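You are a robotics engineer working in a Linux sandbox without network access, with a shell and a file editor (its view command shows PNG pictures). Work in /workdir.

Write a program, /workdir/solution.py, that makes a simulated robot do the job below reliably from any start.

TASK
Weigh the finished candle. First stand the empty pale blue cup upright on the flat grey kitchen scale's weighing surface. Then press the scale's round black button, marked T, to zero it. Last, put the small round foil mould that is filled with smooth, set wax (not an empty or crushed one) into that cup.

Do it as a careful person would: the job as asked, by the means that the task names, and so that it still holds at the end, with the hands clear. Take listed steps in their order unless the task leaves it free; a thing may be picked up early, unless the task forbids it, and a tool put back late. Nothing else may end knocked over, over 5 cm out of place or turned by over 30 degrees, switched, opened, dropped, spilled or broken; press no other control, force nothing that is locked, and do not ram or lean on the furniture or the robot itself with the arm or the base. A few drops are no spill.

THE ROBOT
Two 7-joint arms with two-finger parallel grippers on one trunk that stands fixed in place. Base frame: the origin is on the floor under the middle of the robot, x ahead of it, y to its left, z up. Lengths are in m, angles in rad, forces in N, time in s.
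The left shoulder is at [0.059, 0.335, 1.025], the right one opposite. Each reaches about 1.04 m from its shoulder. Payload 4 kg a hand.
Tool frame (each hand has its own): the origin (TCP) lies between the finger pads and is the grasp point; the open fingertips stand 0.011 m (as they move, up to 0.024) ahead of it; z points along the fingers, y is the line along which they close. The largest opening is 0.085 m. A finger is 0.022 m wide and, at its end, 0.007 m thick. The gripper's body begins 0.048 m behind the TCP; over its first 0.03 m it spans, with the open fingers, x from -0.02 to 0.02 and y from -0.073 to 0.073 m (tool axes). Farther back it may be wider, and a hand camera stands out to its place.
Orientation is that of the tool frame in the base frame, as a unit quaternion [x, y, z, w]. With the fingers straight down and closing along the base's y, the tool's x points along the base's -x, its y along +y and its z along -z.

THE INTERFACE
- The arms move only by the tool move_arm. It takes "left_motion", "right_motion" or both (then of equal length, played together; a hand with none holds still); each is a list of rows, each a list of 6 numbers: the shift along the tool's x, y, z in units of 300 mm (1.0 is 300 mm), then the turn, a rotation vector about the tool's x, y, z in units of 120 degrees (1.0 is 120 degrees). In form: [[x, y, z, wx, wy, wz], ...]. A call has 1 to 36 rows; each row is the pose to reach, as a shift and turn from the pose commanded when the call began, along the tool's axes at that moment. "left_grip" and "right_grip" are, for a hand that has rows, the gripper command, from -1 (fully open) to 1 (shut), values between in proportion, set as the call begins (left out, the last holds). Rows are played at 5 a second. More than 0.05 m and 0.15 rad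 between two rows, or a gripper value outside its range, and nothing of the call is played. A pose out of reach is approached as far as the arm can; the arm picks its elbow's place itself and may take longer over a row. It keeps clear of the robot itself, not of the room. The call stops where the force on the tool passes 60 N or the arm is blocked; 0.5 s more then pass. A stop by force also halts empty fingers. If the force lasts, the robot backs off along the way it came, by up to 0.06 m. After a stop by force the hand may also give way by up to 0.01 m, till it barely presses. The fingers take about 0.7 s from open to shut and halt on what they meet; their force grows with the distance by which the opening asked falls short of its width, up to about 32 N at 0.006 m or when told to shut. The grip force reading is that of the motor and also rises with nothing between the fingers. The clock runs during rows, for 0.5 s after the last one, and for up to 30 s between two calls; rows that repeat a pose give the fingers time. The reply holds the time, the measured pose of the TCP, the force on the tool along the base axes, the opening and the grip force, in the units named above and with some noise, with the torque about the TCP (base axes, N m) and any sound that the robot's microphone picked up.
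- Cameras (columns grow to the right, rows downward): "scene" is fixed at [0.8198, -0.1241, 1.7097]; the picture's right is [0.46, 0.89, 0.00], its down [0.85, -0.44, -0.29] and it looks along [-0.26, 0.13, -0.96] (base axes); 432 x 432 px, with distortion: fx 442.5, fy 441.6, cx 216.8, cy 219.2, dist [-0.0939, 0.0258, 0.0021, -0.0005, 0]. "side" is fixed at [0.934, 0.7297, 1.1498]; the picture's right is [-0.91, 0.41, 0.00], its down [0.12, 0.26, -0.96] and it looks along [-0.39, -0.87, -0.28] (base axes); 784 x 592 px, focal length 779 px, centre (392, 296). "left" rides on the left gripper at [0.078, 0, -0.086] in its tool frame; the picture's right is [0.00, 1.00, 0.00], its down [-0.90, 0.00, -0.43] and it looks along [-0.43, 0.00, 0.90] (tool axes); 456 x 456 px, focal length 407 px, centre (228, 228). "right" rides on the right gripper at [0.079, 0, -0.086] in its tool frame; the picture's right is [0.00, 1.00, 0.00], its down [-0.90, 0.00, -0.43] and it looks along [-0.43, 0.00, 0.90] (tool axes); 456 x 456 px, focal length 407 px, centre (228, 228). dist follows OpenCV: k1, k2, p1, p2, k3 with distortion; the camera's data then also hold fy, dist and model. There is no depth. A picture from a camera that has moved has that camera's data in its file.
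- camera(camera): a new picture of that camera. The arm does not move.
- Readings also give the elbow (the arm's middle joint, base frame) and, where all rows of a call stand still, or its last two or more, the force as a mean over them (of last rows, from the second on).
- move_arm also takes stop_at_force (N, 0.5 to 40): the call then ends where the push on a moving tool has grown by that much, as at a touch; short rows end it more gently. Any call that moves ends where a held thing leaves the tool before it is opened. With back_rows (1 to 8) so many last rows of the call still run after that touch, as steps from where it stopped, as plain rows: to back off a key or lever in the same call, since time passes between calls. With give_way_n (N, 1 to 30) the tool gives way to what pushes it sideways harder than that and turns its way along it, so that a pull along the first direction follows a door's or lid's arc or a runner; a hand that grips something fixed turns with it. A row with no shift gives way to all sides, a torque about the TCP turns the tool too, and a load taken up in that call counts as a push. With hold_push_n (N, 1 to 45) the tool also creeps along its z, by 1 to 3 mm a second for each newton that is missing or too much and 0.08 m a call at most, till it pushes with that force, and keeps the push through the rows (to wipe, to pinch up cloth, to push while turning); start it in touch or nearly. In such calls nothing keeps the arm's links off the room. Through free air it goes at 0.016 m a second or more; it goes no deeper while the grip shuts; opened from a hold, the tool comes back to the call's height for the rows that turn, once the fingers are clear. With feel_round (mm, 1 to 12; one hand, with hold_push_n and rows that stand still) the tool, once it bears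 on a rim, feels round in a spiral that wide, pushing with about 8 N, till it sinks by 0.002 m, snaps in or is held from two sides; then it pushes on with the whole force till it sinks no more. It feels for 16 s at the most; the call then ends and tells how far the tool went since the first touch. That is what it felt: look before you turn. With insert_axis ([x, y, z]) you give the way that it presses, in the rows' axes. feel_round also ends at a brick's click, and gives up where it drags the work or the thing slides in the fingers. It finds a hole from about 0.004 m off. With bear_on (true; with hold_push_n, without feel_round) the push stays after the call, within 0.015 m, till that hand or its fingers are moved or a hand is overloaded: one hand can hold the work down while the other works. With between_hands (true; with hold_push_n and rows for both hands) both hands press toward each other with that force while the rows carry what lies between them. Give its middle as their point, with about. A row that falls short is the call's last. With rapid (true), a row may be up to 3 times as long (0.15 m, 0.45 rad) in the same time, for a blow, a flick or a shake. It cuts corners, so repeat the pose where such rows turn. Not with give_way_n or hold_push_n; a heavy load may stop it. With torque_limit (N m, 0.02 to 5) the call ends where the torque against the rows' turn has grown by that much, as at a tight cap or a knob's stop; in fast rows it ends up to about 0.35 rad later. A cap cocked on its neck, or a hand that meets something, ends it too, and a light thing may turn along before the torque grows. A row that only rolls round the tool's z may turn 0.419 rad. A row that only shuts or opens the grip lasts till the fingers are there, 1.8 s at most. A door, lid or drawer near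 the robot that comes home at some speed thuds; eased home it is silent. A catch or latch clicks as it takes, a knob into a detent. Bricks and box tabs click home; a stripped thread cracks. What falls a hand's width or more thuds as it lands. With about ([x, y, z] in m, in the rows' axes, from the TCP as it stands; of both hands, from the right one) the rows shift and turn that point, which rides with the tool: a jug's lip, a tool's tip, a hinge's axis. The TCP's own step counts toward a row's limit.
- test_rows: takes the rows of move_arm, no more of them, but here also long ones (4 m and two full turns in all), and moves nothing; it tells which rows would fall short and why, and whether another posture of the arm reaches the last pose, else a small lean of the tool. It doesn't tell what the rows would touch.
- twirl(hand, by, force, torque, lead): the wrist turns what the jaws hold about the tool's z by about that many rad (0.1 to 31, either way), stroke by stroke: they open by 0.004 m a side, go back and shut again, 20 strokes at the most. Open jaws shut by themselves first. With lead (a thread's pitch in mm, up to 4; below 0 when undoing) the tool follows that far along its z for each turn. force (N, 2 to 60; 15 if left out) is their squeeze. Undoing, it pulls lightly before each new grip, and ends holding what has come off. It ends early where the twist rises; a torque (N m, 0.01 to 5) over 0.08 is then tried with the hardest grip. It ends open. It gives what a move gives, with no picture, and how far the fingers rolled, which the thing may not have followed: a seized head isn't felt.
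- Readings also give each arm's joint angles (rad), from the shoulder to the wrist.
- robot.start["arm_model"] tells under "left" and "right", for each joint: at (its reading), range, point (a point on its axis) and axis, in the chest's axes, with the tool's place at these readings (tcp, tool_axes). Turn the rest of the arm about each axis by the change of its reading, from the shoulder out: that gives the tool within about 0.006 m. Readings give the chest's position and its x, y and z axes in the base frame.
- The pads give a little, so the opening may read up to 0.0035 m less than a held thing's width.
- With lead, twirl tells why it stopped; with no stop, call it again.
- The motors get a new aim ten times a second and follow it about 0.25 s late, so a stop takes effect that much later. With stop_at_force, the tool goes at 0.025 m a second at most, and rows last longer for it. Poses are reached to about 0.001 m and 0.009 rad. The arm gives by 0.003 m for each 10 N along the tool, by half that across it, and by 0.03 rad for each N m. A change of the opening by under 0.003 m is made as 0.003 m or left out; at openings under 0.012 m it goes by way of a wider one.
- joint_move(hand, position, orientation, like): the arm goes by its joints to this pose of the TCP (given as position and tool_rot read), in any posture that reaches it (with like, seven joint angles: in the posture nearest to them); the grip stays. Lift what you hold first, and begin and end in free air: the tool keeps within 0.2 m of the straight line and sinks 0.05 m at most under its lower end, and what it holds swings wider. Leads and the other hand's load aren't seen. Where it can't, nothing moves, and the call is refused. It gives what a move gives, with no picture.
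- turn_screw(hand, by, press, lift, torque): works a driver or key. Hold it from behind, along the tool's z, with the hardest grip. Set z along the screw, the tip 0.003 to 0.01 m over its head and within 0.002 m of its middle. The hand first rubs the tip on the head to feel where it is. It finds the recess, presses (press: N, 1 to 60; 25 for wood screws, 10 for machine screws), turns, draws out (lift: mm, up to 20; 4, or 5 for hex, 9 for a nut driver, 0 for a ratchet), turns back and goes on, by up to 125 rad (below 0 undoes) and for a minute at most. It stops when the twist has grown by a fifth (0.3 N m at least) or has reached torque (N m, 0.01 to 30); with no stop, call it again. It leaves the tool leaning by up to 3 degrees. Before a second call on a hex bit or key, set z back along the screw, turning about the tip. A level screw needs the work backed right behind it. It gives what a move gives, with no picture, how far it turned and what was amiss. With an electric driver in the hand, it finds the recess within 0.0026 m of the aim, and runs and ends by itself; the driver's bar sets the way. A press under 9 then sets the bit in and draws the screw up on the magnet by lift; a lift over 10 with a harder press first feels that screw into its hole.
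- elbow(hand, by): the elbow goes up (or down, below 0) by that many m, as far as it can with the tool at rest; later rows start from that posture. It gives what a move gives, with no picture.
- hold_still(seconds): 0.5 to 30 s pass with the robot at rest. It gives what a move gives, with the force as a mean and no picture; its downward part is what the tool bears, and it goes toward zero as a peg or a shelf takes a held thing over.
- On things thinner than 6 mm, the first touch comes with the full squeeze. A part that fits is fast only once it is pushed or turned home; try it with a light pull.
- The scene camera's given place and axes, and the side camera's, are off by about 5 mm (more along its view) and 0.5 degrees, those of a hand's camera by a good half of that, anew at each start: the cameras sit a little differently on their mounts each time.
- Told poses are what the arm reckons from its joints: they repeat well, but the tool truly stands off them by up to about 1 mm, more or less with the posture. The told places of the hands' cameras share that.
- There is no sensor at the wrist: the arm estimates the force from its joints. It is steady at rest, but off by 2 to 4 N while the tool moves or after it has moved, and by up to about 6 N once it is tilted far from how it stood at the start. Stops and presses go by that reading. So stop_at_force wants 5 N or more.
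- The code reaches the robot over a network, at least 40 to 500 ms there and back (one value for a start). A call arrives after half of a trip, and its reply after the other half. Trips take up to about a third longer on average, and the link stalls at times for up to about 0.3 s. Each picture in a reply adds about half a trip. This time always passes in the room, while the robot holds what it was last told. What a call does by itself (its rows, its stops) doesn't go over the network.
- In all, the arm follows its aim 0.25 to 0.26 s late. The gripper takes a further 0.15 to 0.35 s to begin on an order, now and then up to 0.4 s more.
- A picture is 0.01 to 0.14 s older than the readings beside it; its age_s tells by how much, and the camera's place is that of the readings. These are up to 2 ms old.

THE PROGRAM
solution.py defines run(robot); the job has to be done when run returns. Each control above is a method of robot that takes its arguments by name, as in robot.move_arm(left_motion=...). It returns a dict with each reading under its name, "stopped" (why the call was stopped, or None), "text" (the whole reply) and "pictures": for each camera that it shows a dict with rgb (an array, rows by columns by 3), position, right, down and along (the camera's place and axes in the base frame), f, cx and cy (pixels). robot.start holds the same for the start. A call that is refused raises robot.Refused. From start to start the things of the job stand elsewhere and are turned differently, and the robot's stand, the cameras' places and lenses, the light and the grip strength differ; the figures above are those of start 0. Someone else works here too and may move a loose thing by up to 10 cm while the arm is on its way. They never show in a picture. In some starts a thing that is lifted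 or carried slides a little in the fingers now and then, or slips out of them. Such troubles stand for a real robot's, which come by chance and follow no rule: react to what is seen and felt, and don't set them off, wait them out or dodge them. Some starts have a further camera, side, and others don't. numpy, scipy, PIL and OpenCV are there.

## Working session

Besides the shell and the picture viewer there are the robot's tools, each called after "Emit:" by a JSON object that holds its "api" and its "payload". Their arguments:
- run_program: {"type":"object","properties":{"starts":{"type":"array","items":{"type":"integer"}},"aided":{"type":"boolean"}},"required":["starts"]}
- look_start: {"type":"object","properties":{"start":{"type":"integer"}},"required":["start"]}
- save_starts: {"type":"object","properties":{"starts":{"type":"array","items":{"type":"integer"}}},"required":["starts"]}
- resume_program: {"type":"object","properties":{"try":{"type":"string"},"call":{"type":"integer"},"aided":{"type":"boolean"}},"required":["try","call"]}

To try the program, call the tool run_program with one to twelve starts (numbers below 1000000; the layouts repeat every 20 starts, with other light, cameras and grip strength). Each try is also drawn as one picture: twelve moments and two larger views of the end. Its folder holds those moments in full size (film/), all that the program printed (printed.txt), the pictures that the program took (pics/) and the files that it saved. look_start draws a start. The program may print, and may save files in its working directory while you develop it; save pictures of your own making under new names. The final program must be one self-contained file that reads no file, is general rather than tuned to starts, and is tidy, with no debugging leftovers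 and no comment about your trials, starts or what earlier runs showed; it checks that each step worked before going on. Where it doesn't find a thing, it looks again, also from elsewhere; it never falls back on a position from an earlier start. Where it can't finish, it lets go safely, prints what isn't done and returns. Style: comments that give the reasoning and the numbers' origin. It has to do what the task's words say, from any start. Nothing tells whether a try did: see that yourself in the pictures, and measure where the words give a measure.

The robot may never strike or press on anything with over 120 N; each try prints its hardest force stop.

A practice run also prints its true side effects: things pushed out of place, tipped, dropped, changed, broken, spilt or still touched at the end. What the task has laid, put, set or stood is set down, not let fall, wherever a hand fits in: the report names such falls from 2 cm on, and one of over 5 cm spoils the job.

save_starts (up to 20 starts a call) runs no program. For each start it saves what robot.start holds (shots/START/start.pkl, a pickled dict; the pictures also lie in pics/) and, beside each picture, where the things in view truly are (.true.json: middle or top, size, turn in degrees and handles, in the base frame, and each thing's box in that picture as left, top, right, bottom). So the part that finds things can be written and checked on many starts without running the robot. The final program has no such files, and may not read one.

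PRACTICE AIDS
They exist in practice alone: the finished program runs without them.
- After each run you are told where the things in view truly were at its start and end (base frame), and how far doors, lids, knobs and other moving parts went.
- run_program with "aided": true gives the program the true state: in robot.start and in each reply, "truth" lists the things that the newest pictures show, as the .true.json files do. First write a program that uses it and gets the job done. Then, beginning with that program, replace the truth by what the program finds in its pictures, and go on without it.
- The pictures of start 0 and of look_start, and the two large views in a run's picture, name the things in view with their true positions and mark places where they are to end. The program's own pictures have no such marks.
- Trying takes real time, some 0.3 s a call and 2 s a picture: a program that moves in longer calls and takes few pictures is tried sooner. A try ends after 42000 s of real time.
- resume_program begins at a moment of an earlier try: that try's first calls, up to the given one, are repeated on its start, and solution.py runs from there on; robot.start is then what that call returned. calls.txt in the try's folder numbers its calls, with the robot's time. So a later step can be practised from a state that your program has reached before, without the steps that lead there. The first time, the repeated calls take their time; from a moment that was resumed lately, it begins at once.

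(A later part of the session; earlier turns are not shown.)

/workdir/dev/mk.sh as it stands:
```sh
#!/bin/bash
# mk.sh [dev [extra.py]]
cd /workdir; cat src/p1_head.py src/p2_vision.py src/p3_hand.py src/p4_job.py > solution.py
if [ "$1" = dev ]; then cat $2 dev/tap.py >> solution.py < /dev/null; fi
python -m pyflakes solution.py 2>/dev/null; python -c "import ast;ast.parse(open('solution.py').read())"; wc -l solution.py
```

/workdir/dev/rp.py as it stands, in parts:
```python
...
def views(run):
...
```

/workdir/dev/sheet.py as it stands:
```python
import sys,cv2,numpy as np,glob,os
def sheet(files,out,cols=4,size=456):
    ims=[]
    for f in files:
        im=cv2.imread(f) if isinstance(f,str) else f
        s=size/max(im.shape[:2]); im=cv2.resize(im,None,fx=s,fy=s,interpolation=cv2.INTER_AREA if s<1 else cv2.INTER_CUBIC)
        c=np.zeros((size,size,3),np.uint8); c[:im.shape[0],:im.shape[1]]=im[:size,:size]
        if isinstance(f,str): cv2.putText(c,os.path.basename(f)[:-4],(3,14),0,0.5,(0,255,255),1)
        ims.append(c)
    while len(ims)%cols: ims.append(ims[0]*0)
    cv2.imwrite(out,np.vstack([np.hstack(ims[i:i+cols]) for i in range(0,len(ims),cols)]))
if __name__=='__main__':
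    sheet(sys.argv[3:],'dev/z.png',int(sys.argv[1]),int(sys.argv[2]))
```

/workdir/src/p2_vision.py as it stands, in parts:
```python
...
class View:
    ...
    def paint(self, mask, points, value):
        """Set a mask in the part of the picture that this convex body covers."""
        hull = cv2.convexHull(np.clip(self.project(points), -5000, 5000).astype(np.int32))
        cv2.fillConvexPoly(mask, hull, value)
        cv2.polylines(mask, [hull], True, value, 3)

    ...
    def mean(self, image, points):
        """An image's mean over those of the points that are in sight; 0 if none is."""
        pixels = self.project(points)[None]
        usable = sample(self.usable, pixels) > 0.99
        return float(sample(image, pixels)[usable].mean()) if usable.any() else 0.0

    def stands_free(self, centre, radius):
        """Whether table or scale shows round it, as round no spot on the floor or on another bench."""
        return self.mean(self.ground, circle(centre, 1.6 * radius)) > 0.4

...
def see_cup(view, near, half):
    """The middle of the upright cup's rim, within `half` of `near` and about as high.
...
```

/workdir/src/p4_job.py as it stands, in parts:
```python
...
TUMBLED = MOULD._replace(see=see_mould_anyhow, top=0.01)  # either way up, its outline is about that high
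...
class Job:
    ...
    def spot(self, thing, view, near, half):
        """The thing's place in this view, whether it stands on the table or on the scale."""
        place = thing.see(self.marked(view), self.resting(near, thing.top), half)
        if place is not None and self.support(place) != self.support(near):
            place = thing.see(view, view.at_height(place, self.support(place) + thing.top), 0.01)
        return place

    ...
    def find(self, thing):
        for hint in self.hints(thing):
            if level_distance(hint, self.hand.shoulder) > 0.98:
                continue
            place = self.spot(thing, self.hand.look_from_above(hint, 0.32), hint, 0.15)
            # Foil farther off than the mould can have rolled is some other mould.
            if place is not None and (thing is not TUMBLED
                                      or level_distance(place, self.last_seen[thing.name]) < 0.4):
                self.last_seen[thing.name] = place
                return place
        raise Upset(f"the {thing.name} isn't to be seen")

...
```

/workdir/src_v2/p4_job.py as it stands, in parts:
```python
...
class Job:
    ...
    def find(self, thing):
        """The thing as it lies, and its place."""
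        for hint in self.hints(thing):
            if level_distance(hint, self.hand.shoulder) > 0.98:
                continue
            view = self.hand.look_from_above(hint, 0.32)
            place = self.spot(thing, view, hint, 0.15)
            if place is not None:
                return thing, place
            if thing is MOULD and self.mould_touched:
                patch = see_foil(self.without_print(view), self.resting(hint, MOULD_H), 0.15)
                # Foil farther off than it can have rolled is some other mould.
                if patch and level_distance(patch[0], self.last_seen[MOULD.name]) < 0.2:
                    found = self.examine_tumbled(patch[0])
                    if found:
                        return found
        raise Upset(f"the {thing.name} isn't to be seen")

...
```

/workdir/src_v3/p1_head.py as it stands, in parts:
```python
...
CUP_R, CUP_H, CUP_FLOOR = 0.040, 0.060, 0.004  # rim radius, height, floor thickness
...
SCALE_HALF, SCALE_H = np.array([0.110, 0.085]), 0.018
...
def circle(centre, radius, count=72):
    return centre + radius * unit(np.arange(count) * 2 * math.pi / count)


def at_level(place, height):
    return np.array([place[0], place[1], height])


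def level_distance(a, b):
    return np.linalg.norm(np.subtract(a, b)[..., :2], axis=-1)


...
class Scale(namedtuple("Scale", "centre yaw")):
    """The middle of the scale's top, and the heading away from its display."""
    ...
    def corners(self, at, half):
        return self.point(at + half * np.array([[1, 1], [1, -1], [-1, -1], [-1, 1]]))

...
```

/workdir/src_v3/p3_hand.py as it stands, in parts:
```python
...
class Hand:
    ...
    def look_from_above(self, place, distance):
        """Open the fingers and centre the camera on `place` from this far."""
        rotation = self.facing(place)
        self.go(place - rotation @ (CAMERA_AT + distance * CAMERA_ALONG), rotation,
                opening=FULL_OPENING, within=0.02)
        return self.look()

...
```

Emit:
{"api": "run_program", "payload": {"starts": [4,6,9], "aided": true}}

```text
start 4: the program ran to its end; ended at 366 s after 231 calls; force stops 0; side effects: weigh cup tipped; picture: runs/024_start4/film.png
truly, at the start (base frame, m): weighing cup middle [0.627, 0.127, 0.794], turned 1.0 degrees; kitchen scale pan top [0.768, -0.1, 0.782], turned -90.0 degrees; kitchen scale tare button middle [0.664, -0.155, 0.783], slid to -0.0 (shut 0.0, open 0.002); wax-filled foil mould middle [0.717, 0.182, 0.771], turned 155.0 degrees; sponge middle [0.65, -0.33, 0.78]; kitchen scale middle [0.75, -0.1, 0.773], turned -90.0 degrees; plastic wax scraper middle [0.735, -0.411, 0.771], turned 80.0 degrees; foil mould middle [0.664, 0.345, 0.767], turned 58.0 degrees
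truly, at the end (base frame, m): weighing cup middle [0.725, 0.055, 0.8], turned -1.0 degrees; kitchen scale pan top [0.768, -0.1, 0.782], turned -90.0 degrees; kitchen scale tare button middle [0.664, -0.155, 0.783], slid to -0.0 (shut 0.0, open 0.002); wax-filled foil mould middle [0.717, 0.182, 0.771], turned 155.0 degrees
truly, parts that move: kitchen scale tare button slides from 0 (shut) to 2 (open) mm: -0 at the start, -0 to -0 on the way, -0 at the end; upper organiser drawer slides from 0 (shut) to 85 (open) mm: 0 at the start, 0 to 0 on the way, 0 at the end; lower organiser drawer slides from 0 (shut) to 85 (open) mm: 0 at the start, 0 to 0 on the way, 0 at the end
DROP 1 [-26.  92.] (array([-25., 156.]), 0.8, 82)
Looking again: dropped on purpose.
Looking again: the cup has been moved.
Looking again: the cup doesn't stand still.
Looking again: the fingers missed the cup.
Looking again: the cup has been moved.
Looking again: the cup doesn't stand still.
Looking again: the cup doesn't stand still.
Looking again: the cup doesn't stand still.
Looking again: the cup doesn't stand still.
Looking again: the cup doesn't stand still.
Looking again: the fingers missed the cup.
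Looking again: the cup doesn't stand still.
Looking again: the cup doesn't stand still.
Looking again: the cup has been moved.
Not done: standing the cup on the scale; zeroing the scale; putting the mould into the cup.

start 6: the program ran to its end; ended at 125 s after 83 calls; force stops 0; side effects: none; picture: runs/024_start6/film.png
truly, at the start (base frame, m): weighing cup middle [0.63, 0.187, 0.794], turned 110.0 degrees; kitchen scale pan top [0.718, -0.05, 0.782], turned -90.0 degrees; kitchen scale tare button middle [0.614, -0.105, 0.783], slid to -0.0 (shut 0.0, open 0.002); wax-filled foil mould middle [0.783, 0.141, 0.771], turned -97.0 degrees; sponge middle [0.6, -0.28, 0.78]; kitchen scale middle [0.7, -0.05, 0.773], turned -90.0 degrees; plastic wax scraper middle [0.685, -0.361, 0.771], turned 80.0 degrees; wax pellet tub middle [0.81, -0.34, 0.802], turned -90.0 degrees
truly, at the end (base frame, m): weighing cup middle [0.722, -0.052, 0.812], turned -100.0 degrees; kitchen scale pan top [0.718, -0.05, 0.782], turned -90.0 degrees; kitchen scale tare button middle [0.614, -0.105, 0.783], slid to -0.0 (shut 0.0, open 0.002); wax-filled foil mould middle [0.783, 0.141, 0.771], turned -97.0 degrees; kitchen scale middle [0.7, -0.05, 0.773], turned -90.0 degrees; sponge middle [0.6, -0.28, 0.78]; pink lip balm pot middle [0.913, 0.075, 0.786], turned -90.0 degrees; pink toadstool figurine middle [0.935, -0.072, 0.787], turned -50.0 degrees; black toadstool figurine middle [0.93, -0.14, 0.787], turned -10.0 degrees; red toadstool figurine middle [0.955, -0.005, 0.787], turned -90.0 degrees; small ink pad middle [0.912, 0.105, 0.777], turned -90.0 degrees; yellow toadstool figurine middle [0.925, -0.195, 0.787], turned 30.0 degrees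; paper clip box middle [0.912, 0.144, 0.778], turned -90.0 degrees; clear card case middle [0.962, 0.146, 0.819], turned -90.0 degrees; wax pellet tub middle [0.81, -0.34, 0.802], turned -90.0 degrees; flower snow globe middle [0.918, 0.278, 0.914], turned -90.0 degrees
truly, parts that move: kitchen scale tare button slides from 0 (shut) to 2 (open) mm: -0 at the start, -0 to -0 on the way, -0 at the end; upper organiser drawer slides from 0 (shut) to 85 (open) mm: 0 at the start, 0 to 0 on the way, 0 at the end; lower organiser drawer slides from 0 (shut) to 85 (open) mm: 0 at the start, 0 to 0 on the way, 0 at the end
DROP 1 [-1. 95.] (array([ -3., 111.]), 0.804, 24)
Looking again: dropped on purpose.
DROP 2 [-6. 90.] (array([  1., 108.]), 0.804, 27)
Looking again: dropped on purpose.
DROP 3 [-0. 83.] (array([12., 76.]), 0.812, 0)
Looking again: dropped on purpose.
 74 t110.8 _s/stand_cup/pick/grip l n3 p[0.7194, 0.0232, 0.8332] F[0.8, -0.4, 2.5] w0.0765 0.1 ask 0.0730 stopped in row 3 (left hand): the held thing left the tool; the 
Traceback (most recent call last):
  File "solution.py", line 1143, in run
  File "solution.py", line 1067, in run
  File "solution.py", line 1045, in work
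  File "solution.py", line 1102, in <lambda>
ZeroDivisionError: division by zero

start 9: the program ran to its end; ended at 133 s after 76 calls; force stops 0; side effects: none; picture: runs/024_start9/film.png
truly, at the start (base frame, m): weighing cup middle [0.584, 0.249, 0.794], turned 178.0 degrees; kitchen scale pan top [0.718, -0.1, 0.782], turned -90.0 degrees; kitchen scale tare button middle [0.614, -0.155, 0.783], slid to -0.0 (shut 0.0, open 0.002); wax-filled foil mould middle [0.702, 0.156, 0.771], turned -150.0 degrees; foil mould middle [0.614, 0.345, 0.767], turned 58.0 degrees; foil mould middle [0.691, 0.355, 0.767], turned -81.0 degrees; foil mould middle [0.689, 0.397, 0.767], turned -119.0 degrees; kitchen scale middle [0.7, -0.1, 0.773], turned -90.0 degrees; foil mould middle [0.727, 0.414, 0.767], turned 138.0 degrees; sponge middle [0.6, -0.33, 0.78]; foil mould middle [0.672, 0.505, 0.767], turned -69.0 degrees; foil mould middle [0.748, 0.45, 0.767], turned 19.0 degrees; foil mould middle [0.716, 0.491, 0.767], turned 56.0 degrees; tabbed wick middle [0.8, 0.38, 0.765], turned 155.0 degrees; foil mould middle [0.649, 0.551, 0.767], turned 129.0 degrees
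truly, at the end (base frame, m): weighing cup middle [0.732, -0.11, 0.812], turned -92.0 degrees; kitchen scale pan top [0.718, -0.1, 0.782], turned -90.0 degrees; kitchen scale tare button middle [0.614, -0.155, 0.783], slid to -0.0 (shut 0.0, open 0.002); wax-filled foil mould middle [0.702, 0.156, 0.771], turned -150.0 degrees; kitchen scale middle [0.7, -0.1, 0.773], turned -90.0 degrees; sponge middle [0.6, -0.33, 0.78]; pink lip balm pot middle [0.913, 0.025, 0.786], turned -90.0 degrees; pink toadstool figurine middle [0.935, -0.122, 0.787], turned -50.0 degrees; black toadstool figurine middle [0.93, -0.19, 0.787], turned -10.0 degrees; small ink pad middle [0.912, 0.055, 0.777], turned -90.0 degrees; red toadstool figurine middle [0.955, -0.055, 0.787], turned -90.0 degrees; yellow toadstool figurine middle [0.925, -0.245, 0.787], turned 30.0 degrees; dark tonic bottle cap middle [1.045, -0.03, 0.935], turned -70.0 degrees; paper clip box middle [0.912, 0.094, 0.778], turned -90.0 degrees; black hair oil bottle cap middle [1.045, 0.008, 0.945], turned -98.0 degrees; clear card case middle [0.962, 0.096, 0.819], turned -90.0 degrees
truly, parts that move: kitchen scale tare button slides from 0 (shut) to 2 (open) mm: -0 at the start, -0 to -0 on the way, -0 at the end; hot plate knob turns from 0 (shut) to 240 (open) degrees: 0 at the start, 0 to 0 on the way, 0 at the end; upper organiser drawer slides from 0 (shut) to 85 (open) mm: 0 at the start, 0 to 0 on the way, 0 at the end
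DROP 1 [14. 98.] (array([ 12., 114.]), 0.803, 24)
Looking again: dropped on purpose.
DROP 2 [17. 88.] (array([22., 83.]), 0.812, 0)
Looking again: dropped on purpose.
DROP 3 [-49. 112.] (array([-49., 117.]), 0.803, 21)
Looking again: dropped on purpose.
Traceback (most recent call last):
  File "solution.py", line 1143, in run
  File "solution.py", line 1067, in run
  File "solution.py", line 1045, in work
  File "solution.py", line 1102, in <lambda>
ZeroDivisionError: division by zero
```

View /workdir/runs/024_start4/film.png

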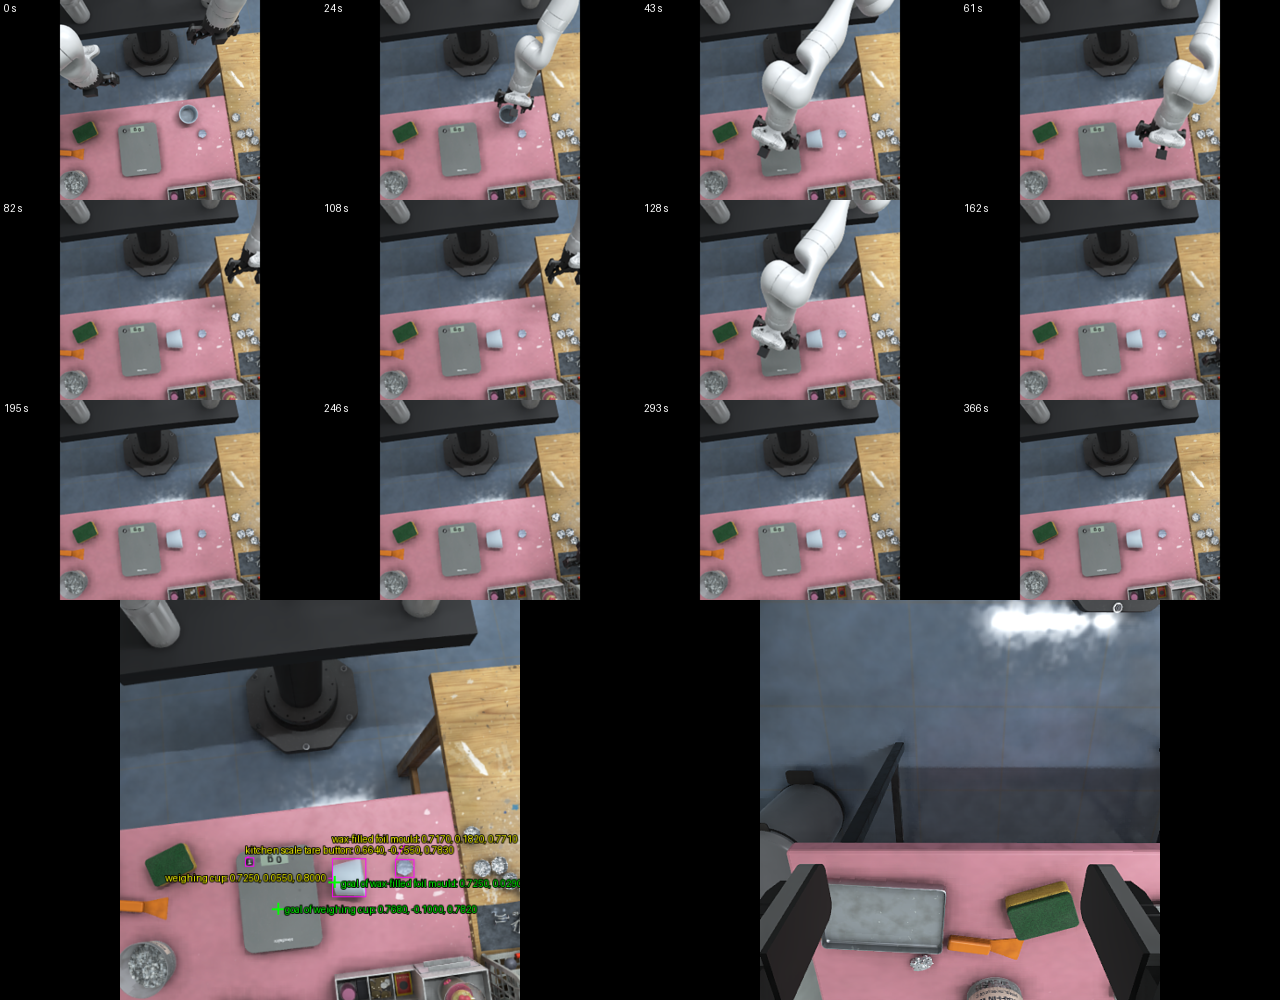

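```bash
cd /workdir && grep -h DROP runs/02[2-4]_start*/printed.txt; sed -n 1,400p runs/024_start4/trace.txt | cut -c1-190 | grep -v roughness | sed -n 30,130p
```

```text
DROP 1 [22. 95.] (array([ 20., 107.]), 0.804, 27)
DROP 1 [-27.  97.] (array([-26., 110.]), 0.804, 24)
DROP 2 [ 19. 111.] (array([ 43., 156.]), 0.8, 82)
DROP 1 [-1. 95.] (array([ -3., 109.]), 0.804, 26)
DROP 1 [14. 98.] (array([ 11., 110.]), 0.804, 26)
DROP 1 [22. 95.] (array([ 20., 108.]), 0.804, 26)
DROP 2 [ 36. 111.] (array([ 50., 125.]), 0.794, 0)
DROP 3 [ 35. 111.] (array([ 26., 119.]), 0.794, 0)
DROP 1 [-26.  92.] (array([-28., 110.]), 0.804, 25)
DROP 2 [23. 82.] (array([32., 77.]), 0.812, 0)
DROP 3 [-16.  81.] (array([-11.,  83.]), 0.812, 0)
DROP 2 [-6. 90.] (array([ -7., 158.]), 0.799, 82)
DROP 1 [14. 98.] (array([ 13., 112.]), 0.804, 25)
DROP 2 [17. 88.] (array([22., 81.]), 0.812, 0)
DROP 3 [-49. 112.] (array([-51., 118.]), 0.803, 20)
DROP 1 [-26.  92.] (array([-25., 156.]), 0.8, 82)
DROP 1 [-1. 95.] (array([ -3., 111.]), 0.804, 24)
DROP 2 [-6. 90.] (array([  1., 108.]), 0.804, 27)
DROP 3 [-0. 83.] (array([12., 76.]), 0.812, 0)
DROP 1 [14. 98.] (array([ 12., 114.]), 0.803, 24)
DROP 2 [17. 88.] (array([22., 83.]), 0.812, 0)
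DROP 3 [-49. 112.] (array([-49., 117.]), 0.803, 21)
DROP 1 [-26.  92.] (array([-25., 156.]), 0.8, 82)
Looking again: dropped on purpose.
 20 t42.7 inspect/views_of_scale/look_from_above/go l n8 p[0.7023, -0.0839, 1.0387] F[-1.2, 0.6, -1.1] w0.0852 0.0 ask 0.0850  
 21 inspect/views_of_scale/look_from_above/look camera {'camera': 'left'} ('weighing', [0.725, 0.055, 0.8], 82) ('wax-fill', [0.717, 0.182, 0.771], 0)
       see_button [ 0.6641 -0.1556  0.783 ]
       see_scale (array([ 0.75 , -0.101,  0.78 ]), np.float64(0.001))
       see_cup None
 22 t44.7 _s/pick/find/look_from_above/go l n6 p[0.6987, 0.0046, 1.0333] F[1.1, 2.8, -0.4] w0.0852 0.0 ask 0.0850  
 23 _s/pick/find/look_from_above/look camera {'camera': 'left'} ('weighing', [0.725, 0.055, 0.8], 82) ('wax-fill', [0.717, 0.182, 0.771], 0)
       see_cup None
 24 t50.4 _s/pick/find/hints/park/go l n24 p[0.3491, 0.4545, 1.1036] F[-0.3, 0.6, -0.7] w0.0852 0.0   
 25 _s/pick/find/hints/scene camera {'camera': 'scene'} ('weighing', [0.725, 0.055, 0.8], 82) ('wax-fill', [0.717, 0.182, 0.771], 0)
 26 t55.6 _s/pick/find/look_from_above/go l n22 p[0.6932, 0.0703, 1.0309] F[-0.1, 0.2, -1.7] w0.0852 0.1 ask 0.0850  
 27 _s/pick/find/look_from_above/look camera {'camera': 'left'} ('weighing', [0.725, 0.055, 0.8], 82) ('wax-fill', [0.717, 0.182, 0.771], 0)
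       see_cup None
 28 t58.0 _s/pick/find/look_from_above/go l n8 p[0.7321, -0.0836, 1.0323] F[0.1, 0.3, -0.2] w0.0852 0.0 ask 0.0850  
 29 _s/pick/find/look_from_above/look camera {'camera': 'left'} ('weighing', [0.725, 0.055, 0.8], 82) ('wax-fill', [0.717, 0.182, 0.771], 0)
       see_cup None
 30 t60.8 _s/pick/find/look_from_above/go l n10 p[0.7297, 0.1108, 1.0327] F[-0.7, -1.1, 0.0] w0.0852 0.1 ask 0.0850  
 31 _s/pick/find/look_from_above/look camera {'camera': 'left'} ('weighing', [0.725, 0.055, 0.8], 82) ('wax-fill', [0.717, 0.182, 0.771], 0)
       see_cup None
 32 t64.1 _s/pick/find/look_from_above/go l n12 p[0.5559, -0.0795, 1.0328] F[0.3, 1.9, 0.7] w0.0852 0.0 ask 0.0850  
 33 _s/pick/find/look_from_above/look camera {'camera': 'left'} ('weighing', [0.725, 0.055, 0.8], 82) ('wax-fill', [0.717, 0.182, 0.771], 0)
       see_cup None
 34 t66.9 _s/pick/find/look_from_above/go l n10 p[0.5498, 0.1134, 1.0325] F[-0.2, -1.2, 0.3] w0.0852 0.0 ask 0.0850  
 35 _s/pick/find/look_from_above/look camera {'camera': 'left'} ('weighing', [0.725, 0.055, 0.8], 82) ('wax-fill', [0.717, 0.182, 0.771], 0)
       see_cup None
 36 t70.2 _s/pick/find/look_from_above/go l n12 p[0.7278, 0.3024, 1.0313] F[0.0, 0.5, -0.3] w0.0852 0.1 ask 0.0850  
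 37 _s/pick/find/look_from_above/look camera {'camera': 'left'} ('weighing', [0.725, 0.055, 0.8], 82) ('wax-fill', [0.717, 0.182, 0.771], 0)
       see_cup None
 38 t76.0 _s/pick/find/look_from_above/go l n25 p[0.5584, -0.2748, 1.0319] F[-0.9, -0.6, -1.2] w0.0852 0.0 ask 0.0850  
 39 _s/pick/find/look_from_above/look camera {'camera': 'left'} ('weighing', [0.725, 0.055, 0.8], 82) ('wax-fill', [0.717, 0.182, 0.771], 0)
       see_cup None
 40 t81.6 _s/pick/find/look_from_above/go l n24 p[0.5455, 0.3026, 1.0319] F[-0.7, 1.9, -0.8] w0.0852 0.2 ask 0.0850  
 41 _s/pick/find/look_from_above/look camera {'camera': 'left'} ('weighing', [0.725, 0.055, 0.8], 82) ('wax-fill', [0.717, 0.182, 0.771], 0)
       see_cup [0.4875 0.2756 0.8025]
 42 t84.6 _s/pick/go l n10 p[0.466, 0.2781, 0.8469] F[-1.1, 0.9, -0.5] w0.0852 0.0 ask 0.0850  
 43 _s/pick/look camera {'camera': 'left'} ('weighing', [0.725, 0.055, 0.8], 82) ('wax-fill', [0.717, 0.182, 0.771], 0)
       see_cup [0.4948 0.2495 0.821 ]
Looking again: the cup has been moved.
 44 t87.0 let_go l n8 p[0.4444, 0.2812, 0.8941] F[0.8, -0.2, -0.1] w0.0852 0.0   
 45 t91.6 inspect/views_of_scale/look_from_above/go l n20 p[0.7012, -0.0841, 1.0382] F[-0.2, 0.7, -1.5] w0.0852 0.0 ask 0.0850  
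 46 inspect/views_of_scale/look_from_above/look camera {'camera': 'left'} ('weighing', [0.725, 0.055, 0.8], 82) ('wax-fill', [0.717, 0.182, 0.771], 0)
       see_button [ 0.664  -0.1559  0.7828]
       see_scale (array([ 0.7499, -0.1012,  0.7798]), np.float64(0.002))
       see_cup None
 47 t96.2 _s/pick/find/look_from_above/go l n19 p[0.4552, 0.279, 1.0121] F[0.1, 0.5, 1.6] w0.0852 0.1 ask 0.0850  
 48 _s/pick/find/look_from_above/look camera {'camera': 'left'} ('weighing', [0.725, 0.055, 0.8], 82) ('wax-fill', [0.717, 0.182, 0.771], 0)
       see_cup None
 49 t99.3 _s/pick/find/hints/park/go l n11 p[0.3483, 0.455, 1.1056] F[1.8, -1.3, -0.4] w0.0852 0.1   
 50 _s/pick/find/hints/scene camera {'camera': 'scene'} ('weighing', [0.725, 0.055, 0.8], 82) ('wax-fill', [0.717, 0.182, 0.771], 0)
 51 t104.5 _s/pick/find/look_from_above/go l n22 p[0.6934, 0.0698, 1.0318] F[0.1, 0.8, -1.6] w0.0852 0.0 ask 0.0850  
 52 _s/pick/find/look_from_above/look camera {'camera': 'left'} ('weighing', [0.725, 0.055, 0.8], 82) ('wax-fill', [0.717, 0.182, 0.771], 0)
       see_cup None
 53 t107.9 _s/pick/find/look_from_above/go l n13 p[0.5481, 0.3025, 1.0329] F[-0.4, 1.4, -1.7] w0.0852 0.1 ask 0.0850  
 54 _s/pick/find/look_from_above/look camera {'camera': 'left'} ('weighing', [0.725, 0.055, 0.8], 82) ('wax-fill', [0.717, 0.182, 0.771], 0)
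       see_cup None
 55 t110.7 _s/pick/find/look_from_above/go l n10 p[0.5509, 0.1136, 1.032] F[0.3, -0.5, -0.7] w0.0852 0.1 ask 0.0850  
 56 _s/pick/find/look_from_above/look camera {'camera': 'left'} ('weighing', [0.725, 0.055, 0.8], 82) ('wax-fill', [0.717, 0.182, 0.771], 0)
       see_cup None
 57 t114.0 _s/pick/find/look_from_above/go l n12 p[0.7274, 0.3022, 1.0326] F[-1.4, 0.1, -0.2] w0.0852 0.0 ask 0.0850  
 58 _s/pick/find/look_from_above/look camera {'camera': 'left'} ('weighing', [0.725, 0.055, 0.8], 82) ('wax-fill', [0.717, 0.182, 0.771], 0)
       see_cup [0.8511 0.3603 0.8404]
 59 t116.8 _s/pick/go l n10 p[0.8293, 0.36, 0.8861] F[0.4, -0.8, -0.7] w0.0852 0.0 ask 0.0850  
 60 _s/pick/look camera {'camera': 'left'} ('weighing', [0.725, 0.055, 0.8], 82) ('wax-fill', [0.717, 0.182, 0.771], 0)
       see_cup [0.8718 0.3711 0.811 ]
 61 t118.4 _s/pick/go l n4 p[0.8503, 0.3705, 0.856] F[0.0, -0.6, 0.2] w0.0852 0.0 ask 0.0850  
 62 _s/pick/look camera {'camera': 'left'} ('weighing', [0.725, 0.055, 0.8], 82) ('wax-fill', [0.717, 0.182, 0.771], 0)
       see_cup [0.8776 0.3795 0.8191]
 63 t119.9 _s/pick/go l n3 p[0.857, 0.3787, 0.864] F[-0.8, 0.8, 0.7] w0.0852 0.0 ask 0.0850  
 64 _s/pick/look camera {'camera': 'left'} ('weighing', [0.725, 0.055, 0.8], 82) ('wax-fill', [0.717, 0.182, 0.771], 0)
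       see_cup [0.8768 0.3819 0.8194]
 65 t121.3 _s/pick/go l n3 p[0.8556, 0.3812, 0.8651] F[-1.3, 1.0, 0.0] w0.0852 0.1 ask 0.0850  
 66 _s/pick/look camera {'camera': 'left'} ('weighing', [0.725, 0.055, 0.8], 82) ('wax-fill', [0.717, 0.182, 0.771], 0)
       see_cup [0.8775 0.3798 0.8098]
Looking again: the cup doesn't stand still.
 67 t123.3 let_go l n6 p[0.8422, 0.3811, 0.8931] F[-1.3, 0.8, -0.2] w0.0852 0.1   
 68 t128.1 inspect/views_of_scale/look_from_above/go l n21 p[0.7024, -0.0842, 1.0373] F[2.2, 1.4, -1.7] w0.0852 0.0 ask 0.0850  
 69 inspect/views_of_scale/look_from_above/look camera {'camera': 'left'} ('weighing', [0.725, 0.055, 0.8], 82) ('wax-fill', [0.717, 0.182, 0.771], 0)
       see_button [ 0.6638 -0.1558  0.7828]
       see_scale (array([ 0.7498, -0.1012,  0.7798]), np.float64(0.001))
       see_cup None
 70 t132.9 _s/pick/find/look_from_above/go l n20 p[0.8201, 0.3589, 1.0483] F[0.5, 0.7, 1.3] w0.0852 0.0 ask 0.0850  
 71 _s/pick/find/look_from_above/look camera {'camera': 'left'} ('weighing', [0.725, 0.055, 0.8], 82) ('wax-fill', [0.717, 0.182, 0.771], 0)
       see_cup [0.8702 0.3724 0.8448]
 72 t135.6 _s/pick/go l n9 p[0.8484, 0.3706, 0.8898] F[-1.0, 1.6, -0.2] w0.0852 0.1 ask 0.0850  
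 73 _s/pick/look camera {'camera': 'left'} ('weighing', [0.725, 0.055, 0.8], 82) ('wax-fill', [0.717, 0.182, 0.771], 0)
       see_cup [0.8763 0.3776 0.8151]
 74 t137.1 _s/pick/go l n4 p[0.8551, 0.3764, 0.8608] F[-0.2, 1.9, 0.8] w0.0852 0.1 ask 0.0850  
 75 _s/pick/look camera {'camera': 'left'} ('weighing', [0.725, 0.055, 0.8], 82) ('wax-fill', [0.717, 0.182, 0.771], 0)
       see_cup [0.8775 0.3782 0.8079]
 76 t139.1 _s/pick/go l n6 p[0.868, 0.3784, 0.8284] F[-0.8, 1.6, 0.3] w0.0852 0.1 ask 0.0850  
 77 _s/pick/look camera {'camera': 'left'} ('weighing', [0.725, 0.055, 0.8], 82) ('wax-fill', [0.717, 0.182, 0.771], 0)
       see_cup [0.8799 0.3819 0.8096]
 78 t140.6 _s/pick/go l n3 p[0.8699, 0.3815, 0.8306] F[-1.4, 1.4, 0.1] w0.0852 0.0 ask 0.0850  
 79 _s/pick/look camera {'camera': 'left'} ('weighing', [0.725, 0.055, 0.8], 82) ('wax-fill', [0.717, 0.182, 0.771], 0)
       see_cup [0.8802 0.3827 0.8107]
 80 t143.2 _s/pick/go l n7 p[0.8847, 0.3821, 0.8015] F[0.1, -0.4, 0.0] w0.0852 0.1   
 81 _s/pick/look camera {'camera': 'left'} ('weighing', [0.725, 0.055, 0.8], 82) ('wax-fill', [0.717, 0.182, 0.771], 0)
       see_cup None
 82 t145.0 _s/pick/grip l n3 p[0.8847, 0.3822, 0.8015] F[0.1, -0.4, 0.0] w0.0733 0.1 ask 0.0730  
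```

```bash
cd /workdir && python - <<'EOF'
p='src/p4_job.py'; s=open(p).read()
old='''            place = self.spot(thing, self.hand.look_from_above(hint, 0.32), hint, 0.15)
            # Foil farther off than the mould can have rolled is some other mould.
            if place is not None and (thing is not TUMBLED
                                      or level_distance(place, self.last_seen[thing.name]) < 0.4):
                self.last_seen[thing.name] = place
                return place
'''
new='''            view = self.hand.look_from_above(hint, 0.32)
            place = self.spot(thing, view, hint, 0.15)
            if place is None or not view.stands_free(place, thing.radius):
                continue
            # Foil farther off than the mould can have rolled is some other mould.
            if thing is not TUMBLED or level_distance(place, self.last_seen[thing.name]) < 0.4:
                self.last_seen[thing.name] = place
                return place
'''
assert old in s
s=s.replace(old,new)
open(p,'w').write(s)
EOF
cat dev/t_cup.py; cat dev/lib.py | head -60; grep -l "left the tool" runs/*/trace.txt | wc -l; grep -H "left the tool" runs/0{1[0-9],2[01]}_*/trace.txt | cut -c1-150 | head -40
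```

```text
exec(open('/workdir/dev/rp.py').read())
ims=[]
for run in sys.argv[1:]:
    n=0; seen=set()
    for i,tag,v,th,h in views(run):
        c=th.get('weighing cup')
        if not c or not 10<c['tilt']<50 or 'pick' not in tag: continue
        key=(tuple(h.position.round(2)),)
        if key in seen: continue
        seen.add(key)
        near=at_level(c['centre'],0.824)
        d=find_discs(v,pale_blue(v),near,0.06,CUP_R,0.3)
        f=d and fit_circle(v,blue_edges(v),d[0][1],CUP_R,5,0.008,free_height=True)
        print(run,i,c['tilt'],round(h.position[2],3),d and (round(float(d[0][0]),2),((d[0][1]-near)*1000).round()),f and (((f[0]-near)*1000).round(),round(f[1],2)))
        if len(ims)<8 and run.endswith('023_start9') and c['tilt']<22: im=bgr(v); ims.append(im)
sheet(ims,'/workdir/dev/z.png',4,400)
import numpy as np, pickle, math
from scipy.spatial.transform import Rotation as Rot
UP=np.array([0,0,1.])
def toolR(heading, lean, flip=True):
    """fingers down, leaning by lean toward heading; camera on far side if flip"""
    d=np.array([math.cos(heading),math.sin(heading),0])
    z=-UP*math.cos(lean)+d*math.sin(lean)
    x=d*math.cos(lean)+UP*math.sin(lean)
    if not flip: x=-x
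    return np.column_stack([x,np.cross(z,x),z])
class Bot:
    def __init__(s,robot):
        s.r=robot; s.last=robot.start; s.log=[]; s.keep(robot.start,'start')
    def keep(s,r,tag):
        s.last=r; s.log.append((tag,r)); return r
    def pose(s,h):
        return np.array(s.last[h+'_position']),Rot.from_quat(s.last[h+'_tool_rot']).as_matrix()
    def rows(s,h,p,R,step=0.035,turn=0.12,rv=None):
        p0,R0=s.pose(h)
        d=R0.T@(np.array(p)-p0); w=Rot.from_matrix(R0.T@R).as_rotvec() if rv is None else rv
        n=max(1,int(math.ceil(max(np.linalg.norm(d)/step,np.linalg.norm(w)/turn))))
        return [list(map(float,np.r_[d*k/n/0.3,w*k/n/(2*np.pi/3)])) for k in range(1,n+1)]
    def go(s,h,p,R=None,grip=None,step=0.035,tag='',**kw):
        if R is None: R=s.pose(h)[1]
        while True:
            rows=s.rows(h,p,R,step)
            a={h+'_motion':rows[:36]}
            if grip is not None: a[h+'_grip']=grip
            r=s.keep(s.r.move_arm(**a,**kw),tag)
            if len(rows)<=36 or r['stopped']: break
        print(tag,h,'->',np.round(p,4),'got',r[h+'_position'],'F',r[h+'_ft_force'],'open',r[h+'_opening'],r[h+'_finger_force'],'stop',r['stopped'],'t',r['clock'],list(r.get('pictures',{})))
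        return r
    def roll(s,h,ang):
        n=int(math.ceil(abs(ang)/0.3))
        return s.keep(s.r.move_arm(**{h+'_motion':[[0,0,0,0,0,ang*k/n/(2*np.pi/3)] for k in range(1,n+1)]}),'roll')
    def grip(s,h,w,tag='grip'):
        r=s.keep(s.r.move_arm(**{h+'_motion':[[0]*6]*3,h+'_grip':float(np.clip(1-2*w/0.085,-1,1))}),tag)
        print(tag,w,'open',r[h+'_opening'],r[h+'_finger_force'],r[h+'_ft_force'],r['stopped'])
        return r
    def cam(s,c,tag=''):
        r=s.r.camera(camera=c); s.log.append((tag,r)); return r
    def save(s):
        pickle.dump(s.log,open('log.pkl','wb'))
def truth(r,name):
    t=r['truth']
    if isinstance(t,dict): t=t['things']
    for x in t:
        if x['name']==name: return x
SH={'left':np.array([0.06,0.335,1.025]),'right':np.array([0.06,-0.335,1.025])}
def hd(h,p): return math.atan2(p[1]-SH[h][1],p[0]-SH[h][0])
def lean_for(h,p,reach=0.72):
    for l in np.arange(0,0.8,0.01):
        if np.linalg.norm(np.array(p)-0.3095*toolR(hd(h,p),l)[:,2]-SH[h])<reach: return l
    return 0.8
def tip(w): return 0.011-0.044+math.sqrt(0.0575**2-(0.037-(0.0851-w)/2)**2)
def T(r,n):
    t=truth(r,n)
    return None if t is None else np.array(t.get('centre',t.get('top')))
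def show(r,*ns):
    for n in ns:
11
runs/010_start0/trace.txt: 50 t86.5 put_mould/carry/go l n7 p[0.7413, 0.0384, 0.8861] F[-0.6, -0.6, -0.9] w0.0364 0.1  stopped in row 7 (left hand): t
runs/010_start0/trace.txt:Looking again, as the move was stopped: stopped in row 7 (left hand): the held thing left the tool; the commanded pose is no
runs/010_start0/trace.txt: 66 t110.7 put_mould/carry/go l n11 p[0.7384, -0.0349, 0.886] F[-0.6, 1.3, -0.8] w0.0364 0.0  stopped in row 6 (left hand): 
runs/010_start0/trace.txt:Looking again, as the move was stopped: stopped in row 6 (left hand): the held thing left the tool; the commanded pose is no
runs/012_start17/trace.txt: 49 t95.6 put_mould/carry/go l n12 p[0.6787, 0.1337, 0.8256] F[-0.1, 1.7, 0.2] w0.0356 0.0  stopped in row 10 (left hand): 
runs/012_start17/trace.txt:Looking again, as the move was stopped: stopped in row 10 (left hand): the held thing left the tool; the commanded pose is 
runs/019_start8/trace.txt: 65 t101.9 _p/carry/go l n10 p[0.5555, 0.1018, 0.8872] F[-1.5, -0.3, -2.1] w0.0357 0.1  stopped in row 7 (left hand): the he
runs/019_start8/trace.txt:Looking again: the move was stopped: stopped in row 7 (left hand): the held thing left the tool; the commanded pose is now t
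runs/020_start3/trace.txt: 78 t124.6 _p/carry/go l n10 p[0.6972, 0.101, 0.8711] F[-1.1, 0.9, -1.3] w0.0365 0.1  stopped in row 6 (left hand): the held
runs/020_start3/trace.txt:Looking again: the move was stopped: stopped in row 6 (left hand): the held thing left the tool; the commanded pose is now t
runs/021_start108/trace.txt: 17 t38.9 stand_cup/carry/go l n21 p[0.7833, 0.0957, 0.8516] F[0.1, -0.2, 0.4] w0.0725 0.0  stopped in row 12 (left hand):
runs/021_start108/trace.txt:Looking again: the move was stopped: stopped in row 12 (left hand): the held thing left the tool; the commanded pose is no
```

```bash
cd /workdir && cat dev/rp.py; ls -la runs/021_start100 runs/024_start4; du -sh runs
```

```text
import sys,pickle,json,time,glob,os,numpy as np,cv2
sys.path.insert(0,'/workdir/dev')
exec(''.join(open(f'/workdir/src/{p}.py').read() for p in ('p1_head','p2_vision','p3_hand','p4_job')))
from sheet import sheet
np.set_printoptions(linewidth=200,suppress=True,precision=2)
class Fake: pass
def things(r):
    t=r.get('truth') or []
    if isinstance(t,dict): t=t['things']
    return {x['name']:x for x in t}
def views(run):
    log=pickle.load(open(f'/workdir/runs/{run}/log.pkl','rb')); f=Fake(); f.start=log[0][2]
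    hands={}; last=f.start
    for i,(tag,k,r) in enumerate(log):
        if 'left_position' in r: last=r
        c=k.get('camera')
        if c in('left','right'):
            if c not in hands: hands[c]=Hand(f,c)
            h=hands[c]; h.reply=last
            yield i,tag,h.prepare(r['pictures'][c]),things(r),h
def bgr(v): return np.ascontiguousarray(v.rgb[:,:,::-1].astype('uint8'))
def gray3(a,lo,hi): return cv2.cvtColor((np.clip((a-lo)/(hi-lo),0,1)*255).astype('uint8'),cv2.COLOR_GRAY2BGR)
runs/021_start100:
total 18044
drwxr-xr-x  2 agent agent     4096 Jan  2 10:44 .
drwxr-xr-x 76 agent agent     4096 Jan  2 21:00 ..
-rw-r--r--  1 agent agent     1367 Jan  1  1970 calls.txt
-rw-r--r--  1 agent agent  1201449 Jan  1  1970 film.png
-rw-r--r--  1 agent agent 17184503 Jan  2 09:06 log.pkl
-rw-r--r--  1 agent agent       58 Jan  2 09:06 printed.txt
-rw-r--r--  1 agent agent    53799 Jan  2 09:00 solution.py
-rw-r--r--  1 agent agent    10228 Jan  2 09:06 trace.txt

runs/024_start4:
total 68328
drwxr-xr-x  4 agent agent     4096 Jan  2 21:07 .
drwxr-xr-x 76 agent agent     4096 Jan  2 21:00 ..
-rw-r--r--  1 agent agent     4482 Jan  1  1970 calls.txt
drwxr-xr-x  2 agent agent     4096 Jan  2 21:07 film
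-rw-r--r--  1 agent agent  1027583 Jan  1  1970 film.png
-rw-r--r--  1 agent agent 68809518 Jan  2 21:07 log.pkl
drwxr-xr-x  2 agent agent    12288 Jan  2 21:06 pics
-rw-r--r--  1 agent agent      732 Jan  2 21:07 printed.txt
-rw-r--r--  1 agent agent    55881 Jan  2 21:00 solution.py
-rw-r--r--  1 agent agent    32319 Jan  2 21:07 trace.txt
1.1G	runs
```

```bash
cd /workdir && cat > dev/t_free.py <<'EOF'
exec(open('/workdir/dev/rp.py').read())
for run in sys.argv[1:]:
    run=os.path.basename(run)
    if not os.path.exists(f'/workdir/runs/{run}/log.pkl'): continue
    out=[]
    for i,tag,v,th,h in views(run):
        if 'find' not in tag or 'put_mould' in tag or '_p/' in tag: continue
        c=th.get('weighing cup'); sc=th.get('kitchen scale')
        if sc: v.paint(v.ground,Scale(at_level(sc['centre'],0.782),0.).corners(0,SCALE_HALF),1)
        # centre of view
        near=v.origin+v.axes[:,2]*(0.824-v.origin[2])/v.axes[2,2]
        p=see_cup(v,near,0.15)
        if p is None: continue
        ok=c is not None and level_distance(p,c['centre'])<0.03
        out.append((i,'T' if ok else 'FALSE',round(v.mean(v.ground,circle(p,1.6*CUP_R)),2)))
    print(run,out)
EOF
python dev/t_free.py runs/021_* runs/024_* runs/023_*
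```

```text
021_start100 [(8, 'T', 1.0)]
021_start101 [(8, 'T', 0.84)]
021_start102 [(8, 'T', 0.97)]
021_start103 [(8, 'T', 1.0)]
021_start104 [(8, 'T', 0.85), (15, 'T', 0.76)]
021_start105 [(8, 'T', 1.0)]
021_start106 [(8, 'T', 1.0)]
021_start107 [(8, 'T', 0.91), (15, 'T', 1.0)]
021_start108 [(8, 'T', 0.99), (22, 'T', 1.0)]
021_start109 [(8, 'T', 0.79)]
021_start110 [(8, 'T', 1.0)]
021_start111 [(8, 'T', 0.99)]
024_start4 [(8, 'T', 0.87), (35, 'T', 1.0), (37, 'FALSE', 0.22), (41, 'FALSE', 0.0), (54, 'FALSE', 0.0), (56, 'T', 1.0), (71, 'FALSE', 0.18), (87, 'FALSE', 0.21), (98, 'FALSE', 0.19), (111, 'FALSE', 0.18), (130, 'FALSE', 0.18), (143, 'FALSE', 0.19), (162, 'FALSE', 0.18), (175, 'FALSE', 0.18), (195, 'FALSE', 0.16), (212, 'FALSE', 0.0), (225, 'FALSE', 0.21)]
024_start6 [(8, 'T', 1.0), (23, 'T', 1.0), (44, 'T', 1.0), (67, 'T', 1.0)]
024_start9 [(8, 'T', 0.79), (23, 'T', 1.0), (46, 'T', 1.0), (61, 'T', 1.0)]
023_start1 [(8, 'T', 0.86), (22, 'T', 1.0), (36, 'T', 1.0), (50, 'T', 1.0)]
023_start9 [(8, 'T', 0.79), (15, 'T', 0.82), (29, 'T', 1.0), (49, 'T', 1.0), (63, 'T', 1.0), (72, 'T', 1.0), (81, 'T', 1.0), (90, 'T', 1.0), (99, 'T', 1.0), (108, 'T', 1.0), (117, 'T', 1.0), (126, 'T', 1.0), (135, 'T', 1.0), (144, 'T', 1.0)]
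```

```bash
cd /workdir && dev/mk.sh dev && rm -f runs/0{0,1}*/log.pkl.tmp; df -h /workdir | tail -1
```

```text
1116 solution.py
/dev/vda        252G  2.8G   79G   4% /
```

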